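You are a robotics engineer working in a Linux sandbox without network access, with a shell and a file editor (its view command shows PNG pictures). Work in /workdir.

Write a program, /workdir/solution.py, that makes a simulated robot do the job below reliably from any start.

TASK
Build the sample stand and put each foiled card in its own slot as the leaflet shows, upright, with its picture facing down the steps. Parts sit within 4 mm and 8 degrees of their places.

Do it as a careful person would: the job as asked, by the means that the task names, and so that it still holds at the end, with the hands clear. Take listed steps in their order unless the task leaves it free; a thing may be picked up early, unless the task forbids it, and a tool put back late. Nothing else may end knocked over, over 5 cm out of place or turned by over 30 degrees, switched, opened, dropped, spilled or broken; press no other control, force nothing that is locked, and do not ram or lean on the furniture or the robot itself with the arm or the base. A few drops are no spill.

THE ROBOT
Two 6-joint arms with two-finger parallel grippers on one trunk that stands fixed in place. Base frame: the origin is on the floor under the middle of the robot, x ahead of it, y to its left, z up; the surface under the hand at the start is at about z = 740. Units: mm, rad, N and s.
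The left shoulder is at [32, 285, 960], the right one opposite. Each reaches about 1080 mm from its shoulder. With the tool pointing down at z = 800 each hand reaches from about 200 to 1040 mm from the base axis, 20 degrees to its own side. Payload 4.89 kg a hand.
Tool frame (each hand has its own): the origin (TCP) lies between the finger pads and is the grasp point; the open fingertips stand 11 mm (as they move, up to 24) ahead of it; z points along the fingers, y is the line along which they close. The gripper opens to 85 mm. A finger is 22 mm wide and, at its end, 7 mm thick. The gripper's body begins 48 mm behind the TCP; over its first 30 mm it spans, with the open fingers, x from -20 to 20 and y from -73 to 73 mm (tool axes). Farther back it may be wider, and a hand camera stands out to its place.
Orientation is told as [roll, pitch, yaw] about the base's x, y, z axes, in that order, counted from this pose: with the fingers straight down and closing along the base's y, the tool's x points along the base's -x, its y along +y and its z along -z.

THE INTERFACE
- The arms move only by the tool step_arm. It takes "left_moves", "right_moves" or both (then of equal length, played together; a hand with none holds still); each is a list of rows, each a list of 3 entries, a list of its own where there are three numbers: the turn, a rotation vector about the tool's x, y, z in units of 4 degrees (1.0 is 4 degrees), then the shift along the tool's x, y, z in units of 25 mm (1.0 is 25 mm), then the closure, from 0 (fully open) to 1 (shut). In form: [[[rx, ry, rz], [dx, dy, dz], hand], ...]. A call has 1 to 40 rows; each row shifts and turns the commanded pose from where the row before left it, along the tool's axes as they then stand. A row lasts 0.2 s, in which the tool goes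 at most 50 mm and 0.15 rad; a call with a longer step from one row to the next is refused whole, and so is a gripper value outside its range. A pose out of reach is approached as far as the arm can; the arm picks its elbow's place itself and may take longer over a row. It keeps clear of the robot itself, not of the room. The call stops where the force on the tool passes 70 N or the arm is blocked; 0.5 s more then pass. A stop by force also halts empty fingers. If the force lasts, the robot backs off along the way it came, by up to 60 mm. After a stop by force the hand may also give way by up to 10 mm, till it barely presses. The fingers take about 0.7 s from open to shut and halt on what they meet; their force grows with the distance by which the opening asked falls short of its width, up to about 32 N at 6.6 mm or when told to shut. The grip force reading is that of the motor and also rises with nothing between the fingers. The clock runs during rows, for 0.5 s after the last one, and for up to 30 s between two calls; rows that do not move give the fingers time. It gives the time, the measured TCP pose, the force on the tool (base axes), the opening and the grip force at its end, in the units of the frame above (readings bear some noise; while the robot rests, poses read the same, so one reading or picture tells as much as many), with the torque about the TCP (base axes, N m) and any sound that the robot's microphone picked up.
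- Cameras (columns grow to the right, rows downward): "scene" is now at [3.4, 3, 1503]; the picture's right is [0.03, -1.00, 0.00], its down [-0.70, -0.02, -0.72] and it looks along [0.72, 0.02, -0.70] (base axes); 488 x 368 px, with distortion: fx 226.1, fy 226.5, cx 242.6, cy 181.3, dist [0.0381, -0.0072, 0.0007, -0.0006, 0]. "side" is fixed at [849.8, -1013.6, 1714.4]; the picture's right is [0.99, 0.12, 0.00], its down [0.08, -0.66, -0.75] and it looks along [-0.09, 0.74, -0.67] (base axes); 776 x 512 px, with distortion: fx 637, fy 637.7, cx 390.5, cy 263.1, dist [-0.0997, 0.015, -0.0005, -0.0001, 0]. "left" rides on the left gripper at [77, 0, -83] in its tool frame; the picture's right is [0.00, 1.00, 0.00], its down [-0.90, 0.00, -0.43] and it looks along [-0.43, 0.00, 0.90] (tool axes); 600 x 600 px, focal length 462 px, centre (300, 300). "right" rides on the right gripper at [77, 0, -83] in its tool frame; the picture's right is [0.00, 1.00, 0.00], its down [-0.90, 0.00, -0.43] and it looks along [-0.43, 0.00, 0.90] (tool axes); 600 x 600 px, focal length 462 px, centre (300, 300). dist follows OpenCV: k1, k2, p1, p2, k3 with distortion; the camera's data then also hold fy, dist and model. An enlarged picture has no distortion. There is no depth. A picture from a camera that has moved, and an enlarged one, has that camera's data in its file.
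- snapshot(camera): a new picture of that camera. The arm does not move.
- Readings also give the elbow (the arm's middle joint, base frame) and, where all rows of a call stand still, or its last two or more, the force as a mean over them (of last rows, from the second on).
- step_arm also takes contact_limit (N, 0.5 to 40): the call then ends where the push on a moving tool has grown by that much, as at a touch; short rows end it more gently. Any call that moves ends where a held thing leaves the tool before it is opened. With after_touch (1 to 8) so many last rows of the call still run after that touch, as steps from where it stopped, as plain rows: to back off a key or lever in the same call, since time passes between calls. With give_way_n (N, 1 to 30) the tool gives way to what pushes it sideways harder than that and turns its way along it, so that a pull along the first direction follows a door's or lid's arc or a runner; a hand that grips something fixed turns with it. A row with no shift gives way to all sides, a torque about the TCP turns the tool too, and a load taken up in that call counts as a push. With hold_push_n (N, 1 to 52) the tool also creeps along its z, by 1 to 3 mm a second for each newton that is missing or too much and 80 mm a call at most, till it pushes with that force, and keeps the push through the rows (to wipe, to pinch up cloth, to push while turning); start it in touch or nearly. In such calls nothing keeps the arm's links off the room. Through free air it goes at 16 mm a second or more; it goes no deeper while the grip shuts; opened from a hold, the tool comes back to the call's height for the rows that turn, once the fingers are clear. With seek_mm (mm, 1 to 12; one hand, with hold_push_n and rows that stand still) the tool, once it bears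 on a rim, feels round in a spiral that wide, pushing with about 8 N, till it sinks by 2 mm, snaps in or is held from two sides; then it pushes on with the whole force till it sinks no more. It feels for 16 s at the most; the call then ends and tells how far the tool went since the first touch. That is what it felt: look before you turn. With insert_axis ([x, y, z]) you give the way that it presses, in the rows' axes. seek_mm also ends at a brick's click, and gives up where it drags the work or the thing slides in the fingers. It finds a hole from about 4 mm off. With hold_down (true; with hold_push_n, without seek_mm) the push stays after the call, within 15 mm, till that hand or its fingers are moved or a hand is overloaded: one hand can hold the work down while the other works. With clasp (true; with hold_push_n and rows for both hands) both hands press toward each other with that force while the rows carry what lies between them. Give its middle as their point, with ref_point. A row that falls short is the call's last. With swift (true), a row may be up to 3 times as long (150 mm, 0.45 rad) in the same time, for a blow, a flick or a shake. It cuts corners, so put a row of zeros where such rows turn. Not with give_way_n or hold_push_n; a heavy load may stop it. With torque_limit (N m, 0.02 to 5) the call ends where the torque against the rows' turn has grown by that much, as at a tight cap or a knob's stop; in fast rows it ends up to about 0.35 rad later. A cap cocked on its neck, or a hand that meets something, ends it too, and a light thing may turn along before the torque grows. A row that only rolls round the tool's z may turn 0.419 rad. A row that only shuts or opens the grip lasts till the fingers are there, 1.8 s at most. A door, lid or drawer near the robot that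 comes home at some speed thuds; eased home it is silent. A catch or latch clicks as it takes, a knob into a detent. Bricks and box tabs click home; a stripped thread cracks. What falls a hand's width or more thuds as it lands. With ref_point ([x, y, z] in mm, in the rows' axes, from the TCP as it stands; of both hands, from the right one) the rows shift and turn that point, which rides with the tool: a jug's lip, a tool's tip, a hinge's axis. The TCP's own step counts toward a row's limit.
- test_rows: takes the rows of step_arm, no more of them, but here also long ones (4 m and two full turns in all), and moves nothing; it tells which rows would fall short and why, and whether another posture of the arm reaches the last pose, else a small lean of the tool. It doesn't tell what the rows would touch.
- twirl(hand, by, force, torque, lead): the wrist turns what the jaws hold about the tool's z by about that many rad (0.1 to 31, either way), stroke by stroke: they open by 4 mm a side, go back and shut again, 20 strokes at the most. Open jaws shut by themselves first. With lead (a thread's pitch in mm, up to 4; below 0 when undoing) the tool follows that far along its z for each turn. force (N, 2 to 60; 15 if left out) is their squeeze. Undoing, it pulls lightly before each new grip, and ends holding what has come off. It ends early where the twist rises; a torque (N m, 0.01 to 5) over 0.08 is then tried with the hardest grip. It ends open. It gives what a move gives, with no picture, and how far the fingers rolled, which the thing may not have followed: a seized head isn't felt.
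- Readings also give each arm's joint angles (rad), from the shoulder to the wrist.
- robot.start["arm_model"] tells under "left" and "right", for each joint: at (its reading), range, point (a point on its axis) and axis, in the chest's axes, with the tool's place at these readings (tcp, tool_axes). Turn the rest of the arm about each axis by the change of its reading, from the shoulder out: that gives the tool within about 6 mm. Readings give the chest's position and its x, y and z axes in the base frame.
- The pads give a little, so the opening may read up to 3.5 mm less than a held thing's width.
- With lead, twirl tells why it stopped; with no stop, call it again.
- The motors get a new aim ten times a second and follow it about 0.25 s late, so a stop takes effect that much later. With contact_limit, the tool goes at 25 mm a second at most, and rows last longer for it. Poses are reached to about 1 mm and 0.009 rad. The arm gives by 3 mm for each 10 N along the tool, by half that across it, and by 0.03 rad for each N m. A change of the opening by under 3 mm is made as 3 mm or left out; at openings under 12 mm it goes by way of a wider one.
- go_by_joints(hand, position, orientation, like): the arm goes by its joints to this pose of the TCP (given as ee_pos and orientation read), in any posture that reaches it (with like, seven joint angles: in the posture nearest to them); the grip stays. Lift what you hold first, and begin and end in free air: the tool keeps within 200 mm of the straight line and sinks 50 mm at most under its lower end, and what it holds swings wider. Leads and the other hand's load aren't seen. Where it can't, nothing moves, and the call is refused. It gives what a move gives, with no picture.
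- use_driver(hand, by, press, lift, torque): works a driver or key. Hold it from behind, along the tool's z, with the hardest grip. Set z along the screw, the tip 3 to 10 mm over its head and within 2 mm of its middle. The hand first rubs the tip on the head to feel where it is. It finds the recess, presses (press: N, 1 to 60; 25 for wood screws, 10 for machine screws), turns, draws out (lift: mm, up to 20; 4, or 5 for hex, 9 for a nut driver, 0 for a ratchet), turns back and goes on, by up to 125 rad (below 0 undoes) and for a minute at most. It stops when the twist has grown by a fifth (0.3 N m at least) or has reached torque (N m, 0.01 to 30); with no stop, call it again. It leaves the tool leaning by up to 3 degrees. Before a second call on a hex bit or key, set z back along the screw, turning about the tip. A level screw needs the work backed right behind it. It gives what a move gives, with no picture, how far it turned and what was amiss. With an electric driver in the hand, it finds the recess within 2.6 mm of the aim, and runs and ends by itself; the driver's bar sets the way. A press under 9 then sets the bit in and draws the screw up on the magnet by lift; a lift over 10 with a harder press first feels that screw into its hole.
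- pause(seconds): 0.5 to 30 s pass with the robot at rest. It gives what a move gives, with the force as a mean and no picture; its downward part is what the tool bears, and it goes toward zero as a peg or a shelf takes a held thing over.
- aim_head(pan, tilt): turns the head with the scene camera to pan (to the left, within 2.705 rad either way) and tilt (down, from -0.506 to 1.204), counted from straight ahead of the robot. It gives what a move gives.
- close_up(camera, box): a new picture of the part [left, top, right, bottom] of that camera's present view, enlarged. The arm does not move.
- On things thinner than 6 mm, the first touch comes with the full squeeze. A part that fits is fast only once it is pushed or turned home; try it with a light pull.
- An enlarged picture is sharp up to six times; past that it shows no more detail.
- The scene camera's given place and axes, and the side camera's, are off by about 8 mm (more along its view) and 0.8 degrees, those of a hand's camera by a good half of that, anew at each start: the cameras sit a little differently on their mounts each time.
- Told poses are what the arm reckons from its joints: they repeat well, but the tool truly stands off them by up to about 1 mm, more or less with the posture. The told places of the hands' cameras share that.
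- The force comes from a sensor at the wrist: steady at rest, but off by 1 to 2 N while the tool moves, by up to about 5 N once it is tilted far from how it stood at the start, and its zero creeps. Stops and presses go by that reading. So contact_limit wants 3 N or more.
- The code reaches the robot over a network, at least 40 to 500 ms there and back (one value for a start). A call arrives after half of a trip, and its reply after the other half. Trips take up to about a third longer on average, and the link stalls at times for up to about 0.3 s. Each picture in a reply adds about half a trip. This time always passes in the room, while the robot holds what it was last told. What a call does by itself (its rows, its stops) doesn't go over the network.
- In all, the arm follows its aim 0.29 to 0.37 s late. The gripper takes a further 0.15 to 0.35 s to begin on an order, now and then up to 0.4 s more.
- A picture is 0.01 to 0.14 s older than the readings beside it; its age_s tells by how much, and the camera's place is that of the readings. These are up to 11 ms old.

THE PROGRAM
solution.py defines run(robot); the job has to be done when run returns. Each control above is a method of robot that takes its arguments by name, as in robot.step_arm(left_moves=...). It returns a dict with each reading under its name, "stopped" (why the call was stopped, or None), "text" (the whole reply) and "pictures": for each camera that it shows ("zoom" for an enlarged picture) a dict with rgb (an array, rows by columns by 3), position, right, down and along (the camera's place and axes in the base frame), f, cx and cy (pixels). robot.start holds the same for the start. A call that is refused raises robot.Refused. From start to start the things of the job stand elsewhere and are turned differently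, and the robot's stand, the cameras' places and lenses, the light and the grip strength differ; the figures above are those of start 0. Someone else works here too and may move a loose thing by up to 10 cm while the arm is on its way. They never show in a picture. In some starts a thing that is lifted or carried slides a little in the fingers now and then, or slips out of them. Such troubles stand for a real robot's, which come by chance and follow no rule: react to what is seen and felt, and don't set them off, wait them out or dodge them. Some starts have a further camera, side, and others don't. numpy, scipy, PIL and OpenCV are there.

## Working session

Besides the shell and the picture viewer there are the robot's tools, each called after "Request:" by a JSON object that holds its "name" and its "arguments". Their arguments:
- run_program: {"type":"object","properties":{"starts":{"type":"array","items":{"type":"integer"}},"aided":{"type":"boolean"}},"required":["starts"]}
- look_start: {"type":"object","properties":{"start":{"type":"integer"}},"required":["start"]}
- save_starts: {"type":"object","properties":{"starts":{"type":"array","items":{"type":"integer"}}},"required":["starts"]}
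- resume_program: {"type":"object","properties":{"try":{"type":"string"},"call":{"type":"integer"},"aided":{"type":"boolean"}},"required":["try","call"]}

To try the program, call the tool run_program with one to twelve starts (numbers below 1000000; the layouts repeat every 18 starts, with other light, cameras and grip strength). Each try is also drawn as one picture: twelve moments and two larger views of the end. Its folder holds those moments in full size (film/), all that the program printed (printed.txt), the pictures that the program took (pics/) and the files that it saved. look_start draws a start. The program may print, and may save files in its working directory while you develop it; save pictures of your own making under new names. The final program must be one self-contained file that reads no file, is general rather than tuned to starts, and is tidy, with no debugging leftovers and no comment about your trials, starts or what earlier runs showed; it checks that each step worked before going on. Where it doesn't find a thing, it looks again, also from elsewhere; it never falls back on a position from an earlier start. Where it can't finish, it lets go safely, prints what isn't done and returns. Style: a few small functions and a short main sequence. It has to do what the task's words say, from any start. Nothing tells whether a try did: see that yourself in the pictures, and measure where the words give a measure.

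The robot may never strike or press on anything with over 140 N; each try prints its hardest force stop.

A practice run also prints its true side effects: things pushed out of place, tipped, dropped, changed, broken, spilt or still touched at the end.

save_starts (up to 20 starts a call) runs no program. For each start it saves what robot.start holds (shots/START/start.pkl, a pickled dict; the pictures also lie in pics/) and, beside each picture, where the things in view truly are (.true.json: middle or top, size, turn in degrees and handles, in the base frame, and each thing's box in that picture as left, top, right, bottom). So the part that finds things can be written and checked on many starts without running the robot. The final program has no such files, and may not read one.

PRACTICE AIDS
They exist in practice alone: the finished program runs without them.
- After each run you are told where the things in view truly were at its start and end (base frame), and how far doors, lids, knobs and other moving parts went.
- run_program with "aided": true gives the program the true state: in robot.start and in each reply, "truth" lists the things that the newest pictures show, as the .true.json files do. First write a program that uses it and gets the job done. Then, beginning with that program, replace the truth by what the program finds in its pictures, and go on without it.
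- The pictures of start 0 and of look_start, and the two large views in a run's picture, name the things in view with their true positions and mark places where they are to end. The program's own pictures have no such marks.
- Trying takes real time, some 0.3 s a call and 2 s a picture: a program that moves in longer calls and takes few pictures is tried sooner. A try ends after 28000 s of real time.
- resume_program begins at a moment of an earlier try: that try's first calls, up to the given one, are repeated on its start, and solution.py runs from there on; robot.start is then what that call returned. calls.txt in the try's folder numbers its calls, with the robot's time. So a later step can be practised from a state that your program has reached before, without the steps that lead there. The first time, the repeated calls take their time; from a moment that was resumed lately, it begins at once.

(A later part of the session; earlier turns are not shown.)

```bash
cd /workdir && cut -c1-190 runs/040*/printed.txt | grep from; cut -c1-190 runs/041*/printed.txt | grep from; tail -3 runs/040*/solution.py | cut -c1-900; grep -n "TESTS = " -A3 runs/041*/solution.py | cut -c1-400
```

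```text
base                   from [ 865. -197.  765.] way [-1.  0.] went [-30.1  -0.1   0. ] card [-21.   0.   0.] turn 0 F [1.6, 0.6, 5.4] 
f2                     from [ 844. -197.  765.] way [-1.  0.] went [-29.9   0.1  -0.2] card [-7.  0.  0.] turn 0 F [-0.1, -0.1, 0.0] 
f12                    from [ 837. -197.  765.] way [-1.  0.] went [-27.7  -0.5   0.1] card [-22.   0.   0.] turn 0 F [6.0, -0.3, 12.0] 
f25                    from [ 815. -197.  765.] way [-1.  0.] went [-23.5  -0.4   0.1] card [-25.   0.   0.] turn 0 F [11.4, -0.1, 26.3] 
slow                   from [ 790. -197.  765.] way [-1.  0.] went [-29.5   0.4  -0.1] card [-1.  0.  0.] turn -1 F [2.2, 0.1, 5.1] 
fast                   from [ 789. -197.  765.] way [ 1. -0.] went [29.4  0.5  0.1] card [12.  0.  0.] turn 0 F [-4.1, -0.5, 6.6] 
nohold                 from [ 801. -197.  765.] way [-1.  0.] went [-30.1  -0.3   0.2] card [-4.  0.  0.] turn 0 F [-0.3, 0.4, 0.4] 
nohold fast            from [ 797. -197.  765.] way [-1.  0.] went [-30.2  -0.4   0. ] card [-10.   0.   0.] turn 0 F [1.4, 0.5, 2.1] 
yaw90                  from [ 787. -197.  765.] way [ 1. -0.] went [29.7 -0.4 -0.5] card [15.  0.  0.] turn 1 F [-1.8, 0.4, 4.3] 
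roll20 y90             from [ 802. -197.  765.] way [-1.  0.] went [-30.   -0.1   0.4] card [-7.  0.  0.] turn 0 F [0.0, 0.7, 0.7] 
roll-20 y90            from [ 795. -197.  765.] way [-1.  0.] went [-27.2  -0.7  -6.9] card [-6. -1.  0.] turn 0 F [0.3, -0.7, 2.0] 
roll20                 from [ 789. -198.  765.] way [ 1. -0.] went [ 9.4 -0.5  0.4] card [7. 3. 0.] turn -1 F [-0.9, -0.8, 2.8] stopped in row 4 (right hand):
lean20                 from [ 796. -195.  765.] way [-1.  0.] went [-29.1   0.5   1.7] card [-6.  0.  0.] turn 0 F [-0.7, 0.2, 0.2] 
lean-20                from [ 790. -195.  765.] way [-1.  0.] went [-21.4  -0.6   0.3] card [-16.   0.   0.] turn 1 F [-0.7, 0.0, -0.3] stopped in row 6 (right hand):
base                   from [ 774. -195.  765.] way [ 1. -0.] went [ 7.3 -0.5  0.3] card [6. 0. 0.] turn 0 F [-2.6, -0.3, 4.5] stopped in row 4 (right hand):
edge f2                from [ 780. -195.  765.] way [ 1. -0.] went [11.4  0.2  0.3] card [8. 0. 0.] turn -1 F [-0.2, 0.4, 1.0] stopped in row 4 (right hand):
edge f2                from [ 788. -195.  765.] way [ 1. -0.] went [21.6 -0.7 -0.1] card [21.  0.  0.] turn 0 F [-2.6, 0.5, 4.6] stopped in row 6 (right hand):
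edge f5                from [ 809. -195.  765.] way [-1.  0.] went [-38.8   0.1   0.4] card [-33.   1.   0.] turn 0 F [2.3, 0.0, 4.5] 
edge y90               from [ 776. -194.  765.] way [ 1. -0.] went [39.4  0.3  0.1] card [35.  0.  0.] turn 0 F [-1.2, -0.3, 1.4] 
edge nohold            from [ 811. -194.  765.] way [-1.  0.] went [-39.6  -0.2   0.3] card [-33.   0.   0.] turn 0 F [-0.4, -0.5, 0.1] 
15                     from [ 865. -197.  765.] way [-1.  0.] went [-115.4   -0.4   -1.9] card [-26.  -1.   0.] turn -1 F [9.6, -0.3, 16.2] 
15                     from [ 839. -198.  765.] way [-1.  0.] went [-115.6   -0.1   -2.1] card [0. 1. 0.] turn 0 F [8.6, 0.8, 15.8] 
20                     from [ 839. -197.  765.] way [-1.  0.] went [-22.   -0.5   0.7] card [1. 0. 0.] turn 0 F [0.0, 0.8, 1.7] stopped in row 7 (right hand):
20                     from [ 840. -197.  765.] way [-1.  0.] went [-67.9   0.2  -1.7] card [ 0. -1.  0.] turn 0 F [-1.8, 1.0, 2.6] stopped in row 15 (right hand)
25                     from [ 840. -198.  765.] way [-1.  0.] went [-88.    0.   -6.1] card [-34.   2.  24.] turn 0 F [-3.3, 0.5, 5.9] stopped in row 19 (right hand)
<run_path>.Trouble: the right hand was stopped: stopped in row 6 (right hand): the force on the tool passed its limit at 71 N (the readings are from after the stop); the commanded pose is no
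    ('roll20 y90', dict(yaw=90, roll=20)), ('roll-20 y90', dict(yaw=90, roll=-20)), ('roll20', dict(roll=20)), ('lean20', dict(lean=20)), ('lean-20', dict(lean=-20)),
    ('base', {}), ('edge f2', dict(edge=55, force=2, dist=40)), ('edge f2', dict(edge=55, force=2, dist=40)), ('edge f5', dict(edge=55, force=5, dist=40)),
    ('edge y90', dict(edge=52, yaw=90, opening=6, force=2, dist=40)), ('edge nohold', dict(edge=55, hold=False, dist=40))]
1501:TESTS = [(str(f), dict(force=f, dist=120, limit=l, **k)) for f, l, k in [(15, 25, dict(side=43)), (15, 25, dict(side=43)), (20, 25, dict(side=43)), (20, 25, dict(side=43)), (25, 30, dict(side=43)), (25, 30, dict(side=43)),
1502-  (20, 25, dict(side=43, opening=48, yaw=90)), (20, 25, dict(side=43, opening=48, yaw=90)), (20, 25, dict(spin=45)), (20, 25, dict(spin=45)), (20, 25, dict(spin=-90, side=-60)), (20, 0, dict(side=-43, stride=12)), (20, 0, dict(side=-43, stride=12)), (20, 25, dict(side=-43, stride=3.1))]]
```

```bash
cd /workdir && grep -vE "SEATED .* True" runs/048_start4016/printed.txt | grep -nE "not seen in the fingers" ; grep -vE "SEATED .* True" runs/048_start4016/printed.txt | grep -B12 -m1 -A32 "not seen in the fingers" | cut -c1-200; echo ......; grep -vE "SEATED .* True" runs/048_start4016/printed.txt | grep -A60 "SCOOP" | cut -c1-200 | grep -E "AGAIN|FLIP|PLAN|HANDOVER|search|SEATED"; grep -E "FLIPPED|AGAIN card \('black', 'flower" runs/048_start4016/printed.txt
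```

```text
124:Setback: the rail is not seen in the fingers.
153:Setback: the rail is not seen in the fingers.
182:Setback: the rail is not seen in the fingers.
   #110 feel went [ 0.2  0.  -4.9] left 0.37 F [-1.1, 1.1, 0.2] T [-0.22, -0.1, -0.03] miss -0.21 | -0.39 -0.16
   #111 STOP stopped in row 12 (right hand): touch
   #111 feel went [-0.2 -0.6 -7.3] left 2.11 F [-0.3, 0.8, 1.1] T [-0.24, -0.06, 0.02] miss -0.72 | -0.17 -0.10
   #112 grip 29 -> 29.6  0.0 N  F [-0.6, 0.7, 1.1]
   #115 fit(2 views) rail 0.87 d=0.00 -0.20 -0.34 -0.25 -0.09 -0.01 | cheek 0.98 d=0.55 -0.07 -0.04 0.02 -0.07 0.11 | cheek 0.98 d=0.39 -0.38 0.08 -0.12 -0.03 -0.10 | cam 0.00 d=0.06 -0.05 0.08 0.01 0
PLAN rail None [853.03 240.8  751.97] left tool z [ 0.71  0.   -0.71] x [-0.71 -0.   -0.71] tips [-0.  0. 10.] dir [-0.71  0.   -0.71] spare 264
   #118 search(1 views) rail 0.83 d=-0.02 0.04 -0.90 0.02 -0.08 -0.10
   #120 feel went [ 16.9   0.1 -16.7] left 0.13 F [-2.5, 0.7, 3.6] T [0.01, 0.17, -0.02] 
   #121 grip 0 -> 20.0  22.3 N  F [-2.8, 0.8, 3.3]
   #125 fit(2 views) cheek 0.94 d=-0.20 0.16 -0.02 -0.00 -0.04 -0.03 | cheek 0.94 d=0.04 0.18 0.02 -0.10 -0.04 -0.09 | cam 0.00 d=0.04 -0.01 0.01 0.00 0.05 0.00
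   #125 search(2 views) rail* 0.49 d=-0.16 0.00 0.34 0.00 0.03 -0.00
   #125 search(2 views) rail* 0.55 d=-0.45 0.05 0.32 -0.20 0.11 -0.18
Setback: the rail is not seen in the fingers.
   #129 search(2 views) rail* 0.76 d=0.06 0.00 0.05 0.00 0.14 -0.01
   #130 feel went [  0.   -0.2 -28.1] left 0.22 F [-2.4, 0.7, 2.8] T [0.02, 0.18, 0.0] miss -0.08 | 0.34 0.37
   #131 feel went [ 0.2  1.1 -4. ] left 0.22 F [-1.6, 0.7, 2.8] T [0.02, 0.24, -0.01] miss -0.01 | -0.12 -0.29
   #132 feel went [-0.1  0.1 -3.1] left 0.17 F [-2.7, 0.6, 2.9] T [0.03, 0.15, 0.02] miss -0.10 | -0.22 -0.39
   #133 STOP stopped in row 23 (left hand): touch
   #133 feel went [ -1.3  -0.1 -14.5] left 9.59 F [-2.8, 0.5, 4.3] T [0.05, 0.04, -0.02] miss 1.24 | -0.31 -0.18
   #134 grip 29 -> 29.6  0.0 N  F [-2.8, 0.6, 3.1]
   #140 fit(2 views) plinth 0.87 d=-0.89 -1.66 -0.20 -0.05 0.07 -0.00 | 0.87 0.89 0.92 0.96 0.93
   #163 fit(13 views) card 0.81 d=-0.14 -0.10 0.43 -0.03 0.06 0.06 | 0.81 0.82 0.84 0.83 0.83 0.81 0.75 0.73 0.77 0.89
   #163 fit(13 views) 
AGAIN card ('blue', 'star') [ 902.88 -247.75  787.84] normal [-1.    0.    0.01] up [0.01 0.   1.  ]
AGAIN card ('black', 'wreath') [ 752.2  -247.78  788.95] normal [-1.    0.    0.01] up [0.01 0.   1.  ]
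AGAIN card ('black', 'flower') [ 802.02 -247.91  789.25] normal [-1.    0.01  0.01] up [0.01 0.   1.  ]
AGAIN card ('blue', 'wreath') [ 852.49 -247.77  788.5 ] normal [-1.    0.01  0.01] up [ 0.01 -0.    1.  ]
AGAIN card ('blue', 'flower') [ 752.35 -333.55  788.87] normal [-1.   -0.    0.01] up [ 0.01 -0.01  1.  ]
AGAIN card ('black', 'star') [ 852.48 -333.84  787.94] normal [-1.   -0.01  0.01] up [ 0.01 -0.    1.  ]
AGAIN card ('cream', 'flower') [ 802.51 -333.76  789.53] normal [-1.    0.01 -0.  ] up [-0.  0.  1.]
AGAIN card ('cream', 'wreath') [ 952.54 -247.9   789.1 ] normal [-1.   -0.02  0.01] up [0.01 0.   1.  ]
AGAIN card ('cream', 'star') [ 903.73 -333.91  787.83] normal [-1.    0.01 -0.02] up [-0.02  0.    1.  ]
AGAIN rail None [851.83 241.48 760.33] normal [ 0.   -1.   -0.01] up [ 0.   -0.01  1.  ]
AGAIN lacking [] built 4
PLAN rail None [851.82 241.52 751.33] left tool z [ 0.71  0.   -0.71] x [-0.71  0.   -0.71] tips [-0.  0. 10.] dir [-0.71  0.   -0.71] spare 265
   #165 search(1 views) rail 0.85 d=0.11 0.35 -0.29 -0.00 0.20 -0.01
   #167 feel went [ 17.5   1.5 -16.7] left 0.79 F [-2.1, 0.8, 3.5] T [-0.01, 0.2, -0.03] 
   #168 grip 0 -> 20.0  22.6 N  F [-2.4, 0.1, 4.1]
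   #172 fit(2 views) cheek 0.97 d=0.03 0.19 0.00 0.05 0.01 -0.17 | cheek 0.93 d=0.01 -0.02 0.01 -0.02 -0.02 0.02 | cam 0.00 d=0.02 0.01 0.01 -0.03 0.03 -0.00
   #172 search(2 views) rail* 0.52 d=-0.01 0.00 0.53 0.00 0.06 -0.01
   #172 search(2 views) rail* 0.58 d=-0.29 -0.02 0.56 0.14 0.15 -0.22
Setback: the rail is not seen in the fingers.
   #176 search(2 views) rail* 0.70 d=0.35 0.00 0.33 0.00 0.00 -0.01
   #177 feel went [ -0.9  -0.1 -27.8] left 0.24 F [-1.9, 0.5, 2.8] T [0.05, 0.21, 0.01] miss 0.17 | -0.14 -0.14
   #178 feel went [ 0.1  0.1 -3.7] left 0.33 F [-2.3, 0.4, 2.8] T [0.07, 0.18, 0.03] miss 0.07 | -0.24 -0.24
......
PLAN card ('black', 'flower') SCOOP right tool z [ 0.78 -0.46 -0.42] x [-0.51 -0.86 -0.01] tips [ 0.  0. 51.] dir [ 0.  0. -1.] spare 333 [ 717.27 -273.1   802.15]
HANDOVER from tips [ 0.  0. 51.] dir [ 0.  0. -1.] to left tips [18.  0. 17.] dir [-0.87  0.   -0.5 ]
   #679 search(3 views) card* 0.69 d=-1.98 -0.00 3.03 -0.00 -0.06 -0.00
HANDOVER from tips [17.  0. 16.] dir [-0.87  0.   -0.5 ] to right tips [ 0.  0. 42.] dir [ 0.38  0.   -0.92]
   #690 search(3 views) card* 0.78 d=0.20 -0.00 -0.61 0.00 -0.57 -0.00
   #699 search(2 views) card* 0.70 d=-0.67 -0.00 0.39 -0.00 0.32 0.00
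AGAIN card ('black', 'flower') [ 802.02 -247.91  789.25] normal [-1.    0.01  0.01] up [0.01 0.   1.  ]
AGAIN card ('black', 'flower') [ 801.78 -248.01  789.55] normal [-1.    0.01  0.01] up [0.01 0.   1.  ]
AGAIN card ('black', 'flower') [ 801.82 -248.02  789.41] normal [-1.    0.01  0.01] up [0.01 0.01 1.  ]
AGAIN card ('black', 'flower') [ 871.97 -221.05  765.06] normal [ 0.02 -0.01 -1.  ] up [-0.03 -1.    0.01]
AGAIN card ('black', 'flower') [ 871.96 -221.16  764.8 ] normal [ 0.02 -0.   -1.  ] up [-0.03 -1.    0.  ]
AGAIN card ('black', 'flower') [ 764.59 -287.52  764.6 ] normal [-0.  0. -1.] up [-0.05 -1.   -0.  ]
AGAIN card ('black', 'flower') [ 753.91 -294.22  764.7 ] normal [ 0.    0.01 -1.  ] up [-0.31 -0.95 -0.01]
AGAIN card ('black', 'flower') [ 748.33 -292.87  764.5 ] normal [ 0.  0. -1.] up [-0.72 -0.69 -0.01]
AGAIN card ('black', 'flower') [ 749.15 -299.47  764.48] normal [ 0.01  0.01 -1.  ] up [-0.64 -0.77 -0.01]
AGAIN card ('black', 'flower') [ 754.   -262.31  764.76] normal [-0.01  0.   -1.  ] up [-0.15  0.99  0.  ]
AGAIN card ('black', 'flower') [ 738.23 -285.23  764.31] normal [ 0.01  0.01 -1.  ] up [-0.86  0.51 -0.  ]
```

```bash
cd /workdir && cp core.py core_v11.py && wc -l core.py && sed -n 1,420p core.py
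```

```text
1482 core.py
"""Builds the stepped sample stand and fills it with the nine foiled cards.

Lengths are in mm, angles in degrees, poses are 4 x 4 matrices. A part's own frame has its origin in
the middle of its underside, x along its length, y across it (the way the fingers close) and z up.
"""
import functools
import itertools
from collections import Counter

import cv2
import numpy as np
from numpy.linalg import inv, norm
from scipy.ndimage import gaussian_filter, gaussian_filter1d, maximum_filter1d, median_filter
from scipy.optimize import linear_sum_assignment
from scipy.spatial import cKDTree
from scipy.spatial.transform import Rotation

# The leaflet's arrangement: rows from the lowest step up, each from left to right as seen from the front.
LEAFLET = ((("cream", "flower"), ("blue", "star"), ("black", "wreath")),
           (("black", "star"), ("cream", "wreath"), ("blue", "flower")),
           (("blue", "wreath"), ("black", "flower"), ("cream", "star")))
TABLE_Z = 740.0
GROOVE, PEG, SLOT = 10.0, 11.0, 12.0     # how deep a cheek, a rail and a card go in
TOUCH = 3.5                              # the force (N) that counts as a touch
LIFT = 35.0                              # takes a part clear of its socket
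STEPS = ((-44, 30), (0, 56), (44, 82))   # a cheek's pegs: place along it, height of the tread
PEG_SPAN, SLOT_PITCH = 105.0, 64.0
RACK = (0, -265)                         # the middle of the card rack on the board
RACK_SLOTS = [(x, y) for y in (-222, -308) for x in (-100, -50, 0, 50, 100)]


class Trouble(Exception):
    """A step did not work out."""


# ---------------------------------------------------------------- geometry

def shift(x=0.0, y=0.0, z=0.0):
    pose = np.eye(4)
    pose[:3, 3] = x, y, z
    return pose


def turn(x=0.0, y=0.0, z=0.0):
    pose = np.eye(4)
    pose[:3, :3] = Rotation.from_rotvec([x, y, z], degrees=True).as_matrix()
    return pose


def apply(pose, points):
    return np.asarray(points, float) @ pose[:3, :3].T + pose[:3, 3]


def spin_of(pose):
    return Rotation.from_matrix(pose[:3, :3]).as_rotvec(degrees=True)


def heading(direction):
    return np.degrees(np.arctan2(direction[1], direction[0]))


def frame(origin, y, z):
    """A pose from its origin, the direction of its y axis and roughly that of its z axis."""
    axes = np.array([np.cross(y, z), y, np.cross(np.cross(y, z), y)])
    pose = shift(*origin)
    pose[:3, :3] = axes.T / norm(axes, axis=1)
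    return pose


def apart(a, b):
    """Distance and angle between two poses."""
    return norm(a[:3, 3] - b[:3, 3]), norm(spin_of(inv(a) @ b))


def solids(placed):
    """Centres, axes and half sizes of the boxes in a list of (pose, boxes)."""
    return (np.vstack([apply(pose, boxes.mean(1)) for pose, boxes in placed]),
            np.vstack([np.tile(pose[:3, :3].T, (len(boxes), 1, 1)) for pose, boxes in placed]),
            np.vstack([(boxes[:, 1] - boxes[:, 0]) / 2 for _, boxes in placed]))


def gap(first, second):
    """A lower bound of the distance between two sets of solids, by separating axes."""
    (centre_a, axes_a, half_a), (centre_b, axes_b, half_b) = first, second
    a, b = np.broadcast_arrays(axes_a[:, None], axes_b[None])
    axes = np.concatenate([a, b, np.cross(a[:, :, :, None], b[:, :, None]).reshape(*a.shape[:2], 9, 3) + 1e-9], 2)
    axes /= norm(axes, axis=3, keepdims=True)
    spans = (abs(axes @ a.swapaxes(2, 3)) @ half_a[:, None, :, None]
             + abs(axes @ b.swapaxes(2, 3)) @ half_b[None, :, :, None])
    return (abs(axes @ (centre_b[None] - centre_a[:, None])[..., None]) - spans).max(2).min()


def entries(eye, rays, blockers):
    """For each solid and each ray from the eye, after how many of its lengths the ray enters; infinite if never."""
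    result = []
    for centre, axes, half in zip(*blockers):
        origin, ray = axes @ (eye - centre), axes @ rays.T + 1e-9
        near, far = (0.05 - half - origin)[:, None] / ray, (half - 0.05 - origin)[:, None] / ray
        enter, leave = np.minimum(near, far).max(0), np.maximum(near, far).min(0)
        result.append(np.where((enter < leave) & (leave > 0), enter, np.inf))
    return np.array(result)


def hidden(points, eye, blockers):
    """Which of the points lie behind one of the solids, seen from the eye."""
    return entries(eye, points - eye, blockers).min(0) < 1


# ---------------------------------------------------------------- models of the parts and the gripper

def box(x, y, length, width, bottom, top):
    return (x - length / 2, y - width / 2, bottom), (x + length / 2, y + width / 2, top)


def loop(corners):
    return list(zip(corners, corners[1:] + corners[:1]))


def rectangle(x, y, length, width, z):
    return loop([(x + i * length / 2, y + j * width / 2, z) for i, j in ((-1, -1), (1, -1), (1, 1), (-1, 1))])


def circle(x, radius, z):
    return loop([(x + radius * np.cos(a), radius * np.sin(a), z) for a in np.arange(10) * np.pi / 5])


def prism(profile, width):
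    near, far = ([(x, y, z) for x, z in profile] for y in (-width / 2, width / 2))
    return loop(near) + loop(far) + list(zip(near, far))


def block(length, width, height):
    return prism([(-length / 2, 0), (length / 2, 0), (length / 2, height), (-length / 2, height)], width)


class Shape:
    """Boxes that fill a thing, and points along its edges with the edges' directions."""

    def __init__(self, name, boxes, edges, spacing=2.5):
        self.name, self.boxes = name, np.array(boxes, float)
        self.size = np.ptp(self.boxes.reshape(-1, 3), axis=0)
        self.middle = np.array([0, 0, self.size[2] / 2])
        points, tangents = [], []
        for a, b in np.array(edges, float):
            count = max(2, round(norm(b - a) / spacing))
            points += [a + (b - a) * (i + 1) / (count + 1) for i in range(count)]
            tangents += [(b - a) / norm(b - a)] * count
        self.points, self.tangents = np.array(points), np.array(tangents)

    def filling(self, spacing=9):
        """A grid of points inside the shape, counted from its middle."""
        counts = np.maximum(np.rint(self.size / spacing), 1).astype(int)
        points = ((np.indices(counts).reshape(3, -1).T + 0.5) / counts - 0.5) * self.size
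        inside = abs((points + self.middle)[:, None] - self.boxes.mean(1)) < np.ptp(self.boxes, axis=1) / 2
        return points[inside.all(2).any(1)]


BOARD = Shape("board", [box(0, 0, 320, 720, 0, 12), box(*RACK, 250, 160, 12, 24)],
              rectangle(0, 0, 320, 720, 12), 8)
PLINTH = Shape("plinth", [box(0, 0, 156, 250, 0, 18)],
               block(156, 250, 18) + [e for y in (-PEG_SPAN, PEG_SPAN) for e in rectangle(0, y, 133.5, 13.5, 18)], 4)
CHEEK = Shape("cheek", [box(x / 2 + 22, 0, 88 - x, 12, 0, z) for x, z in STEPS]
              + [box(x, 0, 7, 7, z, z + 11) for x, z in STEPS],
              prism([(-66, 0), (66, 0), (66, 82), (22, 82), (22, 56), (-22, 56), (-22, 30), (-66, 30)], 12))
RAIL = Shape("rail", [box(0, 0, 234, 20, 0, 18)],
             block(234, 20, 18) + circle(-PEG_SPAN, 3.85, 18) + circle(PEG_SPAN, 3.85, 18)
             + [e for i in (-1, 0, 1) for e in rectangle(i * SLOT_PITCH, 0, 56.2, 3.3, 18)])
CARD = Shape("card", [box(0, 0, 55, 2, 0, 75)],
             block(55, 2, 75) + [((-20, 1, z), (20, 1, z)) for z in (18.6, 20.8)])   # with the foiled underline
OPEN_PADS = Shape("pads", [box(0, 0, 1, 1, -70, -69)],
                  [((11.5, s * y, -22), (11.5, s * y, 4)) for s in (-1, 1) for y in (44.15, 49.25)]
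                  + [((-5.5, s * 42.6, 9.75), (6.5, s * 42.6, 9.75)) for s in (-1, 1)], 0.6)
TABLE = np.array([box(1000, 0, 1000, 2000, TABLE_Z - 50, TABLE_Z)])
DEPTH = {CHEEK: GROOVE, RAIL: PEG, CARD: SLOT}
SAG = {CHEEK: 12, RAIL: 0, CARD: 30}   # room for a carried part to slide down in the fingers
APPROACH = {CHEEK: 64, RAIL: 24, CARD: 62}   # how far the fingers back off to be clear of a part
SEEN = {CHEEK: 0.5, RAIL: 0.62, CARD: 0.38}   # the least share of its edges by which a part counts as seen
SEEN_HELD = {CHEEK: 0.35, RAIL: 0.6, CARD: 0.45}
FLIPS = {CARD: [turn(), turn(z=180), turn(y=180), turn(x=180)], RAIL: [turn(x=a) for a in (0, 90, 180, 270)]}
PLACES = ([(CHEEK, side) for side in (-1, 1)] + [(RAIL, step) for step in range(3)]
          + [(CARD, step, slot) for step in range(3) for slot in range(3)])
DOWN = turn(y=180)
HAND_CAMERA = shift(77, 0, -83) @ turn(y=-25.5) @ turn(z=90)


def fingertip(opening):
    """How far the fingertips stand ahead of the TCP."""
    return np.sqrt(57.5 ** 2 - (opening / 2 - 5.6) ** 2) - 33.5


def gripper_boxes(opening):
    """The gripper in its tool frame: exact pads, and the rest with a margin."""
    tip, inner = fingertip(opening), opening / 2
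    boxes = [box(0, 0, 84, 84, -260, -72), box(0, 0, 44, 138 + opening / 6, -100, -46),
             box(70, 0, 66, 34, -125, -76), box(-50, 0, 30, 40, -140, -90)]
    for side in (-1, 1):
        boxes += [box(0, side * (inner + 3.5), 22, 7, tip - 36, tip),
                  box(0, side * (inner + 10), 18, 8, tip - 36, tip - 10),
                  box(0, side * (inner + 11), 40, 20, tip - 50, tip - 35),
                  box(0, side * (inner + 21), 44, 36, -50, tip - 45)]
    return np.array(boxes)


def gripper(*openings):
    """The gripper at these openings as a load: a list of (pose in the tool frame, boxes)."""
    return [(np.eye(4), gripper_boxes(opening)) for opening in set(openings)]


class Thing:
    """A part or a camera's mount. While a hand holds it, its pose counts in that hand's tool frame."""

    def __init__(self, shape, pose, holder=None, label=None):
        self.shape, self.pose, self.holder = shape, pose, holder
        self.pivot = np.eye(4)     # the frame in which it is likely to move
        self.label = label         # a card's colour and motif
        self.origin = pose         # where it was picked up
        self.grasped = None        # how it lay in the fingers then

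    def moved(self, pose, change):
        return pose @ self.pivot @ change @ inv(self.pivot)

    def world(self, view=None):
        if self.holder is None:
            return self.pose
        return (view.tools[self.holder] if view else self.holder.pose) @ self.pose


# ---------------------------------------------------------------- pictures

class View:
    """A picture, the camera that took it, and how the hands stood."""

    def __init__(self, picture, base, mount, hands):
        self.rgb = picture["rgb"][..., :3].astype(np.float32)
        self.image = 16 * np.sqrt(self.rgb + 5)
        self.focal, self.centre = picture["f"], np.array([picture["cx"], picture["cy"]]) - 0.5
        self.base, self.mount = base, mount
        self.outdated = None   # a thing that may have shifted since
        self.tools = {hand: hand.pose for hand in hands}
        self.grippers = [(hand.pose, gripper_boxes(hand.opening)) for hand in hands]

    @property
    def camera(self):
        return self.base @ self.mount.pose

    def project(self, points):
        local = apply(inv(self.camera), points)
        return local[..., :2] / np.maximum(local[..., 2:], 1) * self.focal + self.centre

    def contains(self, pixels, margin=3):
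        return ((pixels > margin) & (pixels < np.array(self.rgb.shape[1::-1]) - 1 - margin)).all(-1)

    def rays(self):
        """The lines of sight through every third pixel of every third row, in the base frame."""
        rows, columns = np.mgrid[1:self.rgb.shape[0]:3, 1:self.rgb.shape[1]:3]
        flat = (np.dstack([columns, rows]) - self.centre) / self.focal
        return np.dstack([flat, np.ones(rows.shape)]) @ self.camera[:3, :3].T

    def blockers(self, things):
        """Whatever may hide an edge; the box round the camera itself does not."""
        own = [(pose, boxes[~((abs(apply(inv(pose), self.camera[:3, 3]) - boxes.mean(1))
                               < np.ptp(boxes, axis=1) / 2 + 8).all(1))]) for pose, boxes in self.grippers]
        return solids([(t.world(self), t.shape.boxes) for t in things] + own)


def sample(image, pixels):
    pixels = np.clip(pixels, -9, 9999).astype(np.float32)
    return cv2.remap(image, pixels[..., 0], pixels[..., 1], cv2.INTER_LINEAR)


def edge_lines(view, thing, chosen=slice(None)):
    """Where a thing's edge points should be in a view: in space, in pixels, and the normals there."""
    pose, shape = thing.world(view), thing.shape
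    points = apply(pose, shape.points[chosen])
    pixels = view.project(points)
    along = view.project(points + 0.1 * shape.tangents[chosen] @ pose[:3, :3].T) - pixels
    return points, pixels, along[:, ::-1] * (1, -1) / (norm(along, axis=1, keepdims=True) + 1e-9)


def clear_edges(view, things):
    """For each thing, its edge points that are in sight and not crowded by another edge; of a card, the outline counts."""
    points, pixels, normals = (np.vstack(part) for part in zip(*(edge_lines(view, t) for t in things)))
    owner = np.repeat(np.arange(len(things)), [len(t.shape.points) for t in things])
    pads, card, stale = np.array([(t.shape is OPEN_PADS, t.shape is CARD, t is view.outdated) for t in things])[owner].T
    good = view.contains(pixels) & ~stale
    good[good] = pads[good] | ~hidden(points[good], view.camera[:3, 3], view.blockers(things))
    middles = view.project([apply(t.world(view), t.shape.boxes[0].mean(0)) for t in things])
    outward = abs(((pixels - middles[owner]) * normals).sum(1))
    pairs = np.flatnonzero(good)[cKDTree(pixels[good]).query_pairs(8, output_type="ndarray")]
    i, j = np.vstack([pairs, pairs[:, ::-1]]).T
    across = abs(((pixels[i] - pixels[j]) * normals[i]).sum(1))
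    crowded = (abs((normals[i] * normals[j]).sum(1)) > 0.97) & (across > 0.9) & (across < 2.8)
    good[i[crowded & ~(card[i] & (owner[i] == owner[j]) & (outward[i] > outward[j]))]] = False
    return {thing: np.flatnonzero(good[owner == k]) for k, thing in enumerate(things)}


def rarity(normals):
    """Weights for edge points that give each direction of edge about the same say."""
    return 1 / (15 + (abs(normals @ normals.T) > 0.85).sum(1))


def best_slide(strength, offsets, normals, reach):
    """How far each edge moves under the shift in the picture that lays the most edges on strong ones."""
    answer = maximum_filter1d(strength / (strength + 8), 3 + 2 * int(reach / 8), axis=1)
    steps = np.linspace(-reach, reach, 2 * int(min(reach, 20)) + 3)
    slides = np.array([s for s in itertools.product(steps, steps) if np.hypot(*s) <= reach])
    columns = np.rint((slides @ normals.T - offsets[0]) / (offsets[1] - offsets[0])).astype(int)
    scores = answer[np.arange(len(normals)), columns] @ rarity(normals) * (1 - 0.12 * norm(slides, axis=1) / reach)
    return normals @ slides[scores.argmax()]


def match_edges(view, thing, chosen, reach):
    """The picture's edges within reach (mm) of the model's: which points have one, where, its normal and strength."""
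    points, pixels, normals = edge_lines(view, thing, chosen)
    reach = max(reach * view.focal / np.median(norm(points - view.camera[:3, 3], axis=1)), 1.0)
    offsets = np.arange(-np.ceil(reach) - 5, np.ceil(reach) + 5.1, 0.5)
    across = pixels[:, None] + normals[:, None] * offsets[:, None]
    profile = sum(sample(view.image, across + k * normals[:, None, ::-1] * (1, -1)) for k in (-1, 0, 1)) / 3
    strength = 2 * norm(gaussian_filter1d(profile, 1.3, axis=1, order=1), axis=2) * view.contains(across)
    expected = best_slide(strength, offsets, normals, reach) if reach > 2.5 else np.zeros(len(pixels))
    left, peak, right = strength[:, :-2], strength[:, 1:-1], strength[:, 2:]
    gate = max(1.5, reach / 5)
    worth = peak * np.exp(-0.5 * ((offsets[1:-1] - expected[:, None]) / gate) ** 2)
    worth *= (peak >= left) & (peak > right) & (left * right > 0)
    pick = np.arange(len(pixels)), worth.argmax(1)
    bend = np.minimum(left[pick] - 2 * peak[pick] + right[pick], -1e-6)
    found = offsets[1:-1][pick[1]] + 0.25 * (left[pick] - right[pick]) / bend
    good = worth[pick] > 2.5
    return chosen[good], (pixels + normals * found[:, None])[good], normals[good], peak[pick][good], gate


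def edge_terms(view, thing, match, loose):
    """The misses of matched edges in pixels, and how they change as each of the loose things moves."""
    chosen, found, normals = match[:3]
    to_camera = inv(view.camera) @ thing.world(view)
    local = apply(to_camera, thing.shape.points[chosen])
    flat = local[:, :2] / local[:, 2:]
    misses = ((flat * view.focal + view.centre - found) * normals).sum(1)
    slope = np.c_[normals, -(normals * flat).sum(1)] * view.focal / local[:, 2:]
    changes = np.zeros((len(chosen), len(loose), 6))
    for k, item in enumerate(loose):
        if item is thing:
            own, arms = slope @ (to_camera @ thing.pivot)[:3, :3], apply(inv(thing.pivot), thing.shape.points[chosen])
            changes[:, k] = np.c_[own, np.radians(np.cross(arms, own))]
        elif item is view.mount:
            changes[:, k] = -np.c_[slope, np.radians(np.cross(local, slope))]
    return misses, changes.reshape(len(chosen), 6 * len(loose))


def fit(views, things, loose, anchors=(), reaches=(4, 1.5, 0)):
    """Moves the loose things and mounts until the models' edges lie on those in the views.

    loose gives each one's doubt along and about its own axes; anchors are matched but stay as they are.
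    Returns for each matched thing the share of its visible edges that the views bear out.
    """
    stiffness = np.ravel(list(loose.values())) ** -2.0
    first, state = [item.pose for item in loose], np.zeros(len(stiffness))
    matched = [item for item in (*loose, *anchors) if item.shape]
    for reach in reaches:
        sight = {view: clear_edges(view, things) for view in views}
        matches = [(view, t, match_edges(view, t, sight[view][t], reach))
                   for view in views for t in matched if len(sight[view][t]) > 8]
        for slack in (4, 2, 1, 1, 1):
            normal, pull = np.diag(stiffness), stiffness * state
            for view, thing, match in matches:
                misses, changes = edge_terms(view, thing, match, loose)
                weights = 0.5 / (1 + (misses / (slack * match[4] / 3)) ** 2)
                normal, pull = normal + changes.T * weights @ changes, pull + changes.T @ (weights * misses)
            state = state - np.linalg.solve(normal, pull)
            for item, pose, change in zip(loose, first, state.reshape(-1, 6)):
                item.pose = item.moved(pose, shift(*change[:3]) @ turn(*change[3:]))
    hits, totals = dict.fromkeys(matched, 0), dict.fromkeys(matched, 0)
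    for view, thing, match in matches:
        chosen = sight[view][thing]
        weights = rarity(edge_lines(view, thing, chosen)[2])
        borne_out = (abs(edge_terms(view, thing, match, loose)[0]) < 1) * np.clip(match[3] / 6 - 0.5, 0, 1)
        hits[thing] += weights[np.isin(chosen, match[0])] @ borne_out
        totals[thing] += weights.sum()
    return {t: hits[t] / max(0.8, totals[t]) for t in matched}


def around(step):
    return [shift(x, y) for x in (0, -step, step) for y in (0, -step, step)]


def search(views, things, loose, changes, reaches=(8, 3, 1.5, 0)):
    """Fits once for each change to the first loose thing's starting pose; keeps the best fit and returns its share."""
    thing, first, results = next(iter(loose)), [item.pose for item in loose], []
    for change in changes:
        thing.pose = thing.moved(first[0], change)
        share = fit(views, things, loose, reaches=reaches)[thing]
        results.append((share - 0.03 * bool(results), [item.pose for item in loose]))
        for item, pose in zip(loose, first):
            item.pose = pose
    share, poses = max(results, key=lambda result: result[0])
    for item, pose in zip(loose, poses):
        item.pose = pose
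    return share


# ---------------------------------------------------------------- finding things

CHANCE = np.random.default_rng(0)
SURROUNDS = np.array([190, 390])   # how far from the board's middle parts are looked for
CELL = 2.0
GRID = np.stack(np.meshgrid(np.arange(480, 1160, CELL), np.arange(-560, 560, CELL), indexing="ij"), -1)


def warmth(rgb):
    return (rgb[..., 0] - rgb[..., 2]) / (rgb[..., 0] + rgb[..., 2] + 1)


def slab(mask, shape, z):
    """A slab of that shape, laid where the mask best fills its rim and leaves its surroundings free."""
    size, found = mask.shape[::-1], []
    for yaw in np.arange(-45, 45, 1.5):
        warp = cv2.getRotationMatrix2D((size[0] / 2, size[1] / 2), yaw, 1)
        turned = cv2.warpAffine(mask.astype(np.float32), warp, size, flags=cv2.WARP_INVERSE_MAP)
        inner, edge, outer = (cv2.boxFilter(turned, -1, np.rint((shape.size[1::-1] + rim) / CELL).astype(int) | 1,
                                            normalize=False) for rim in (-40, 0, 40))
```

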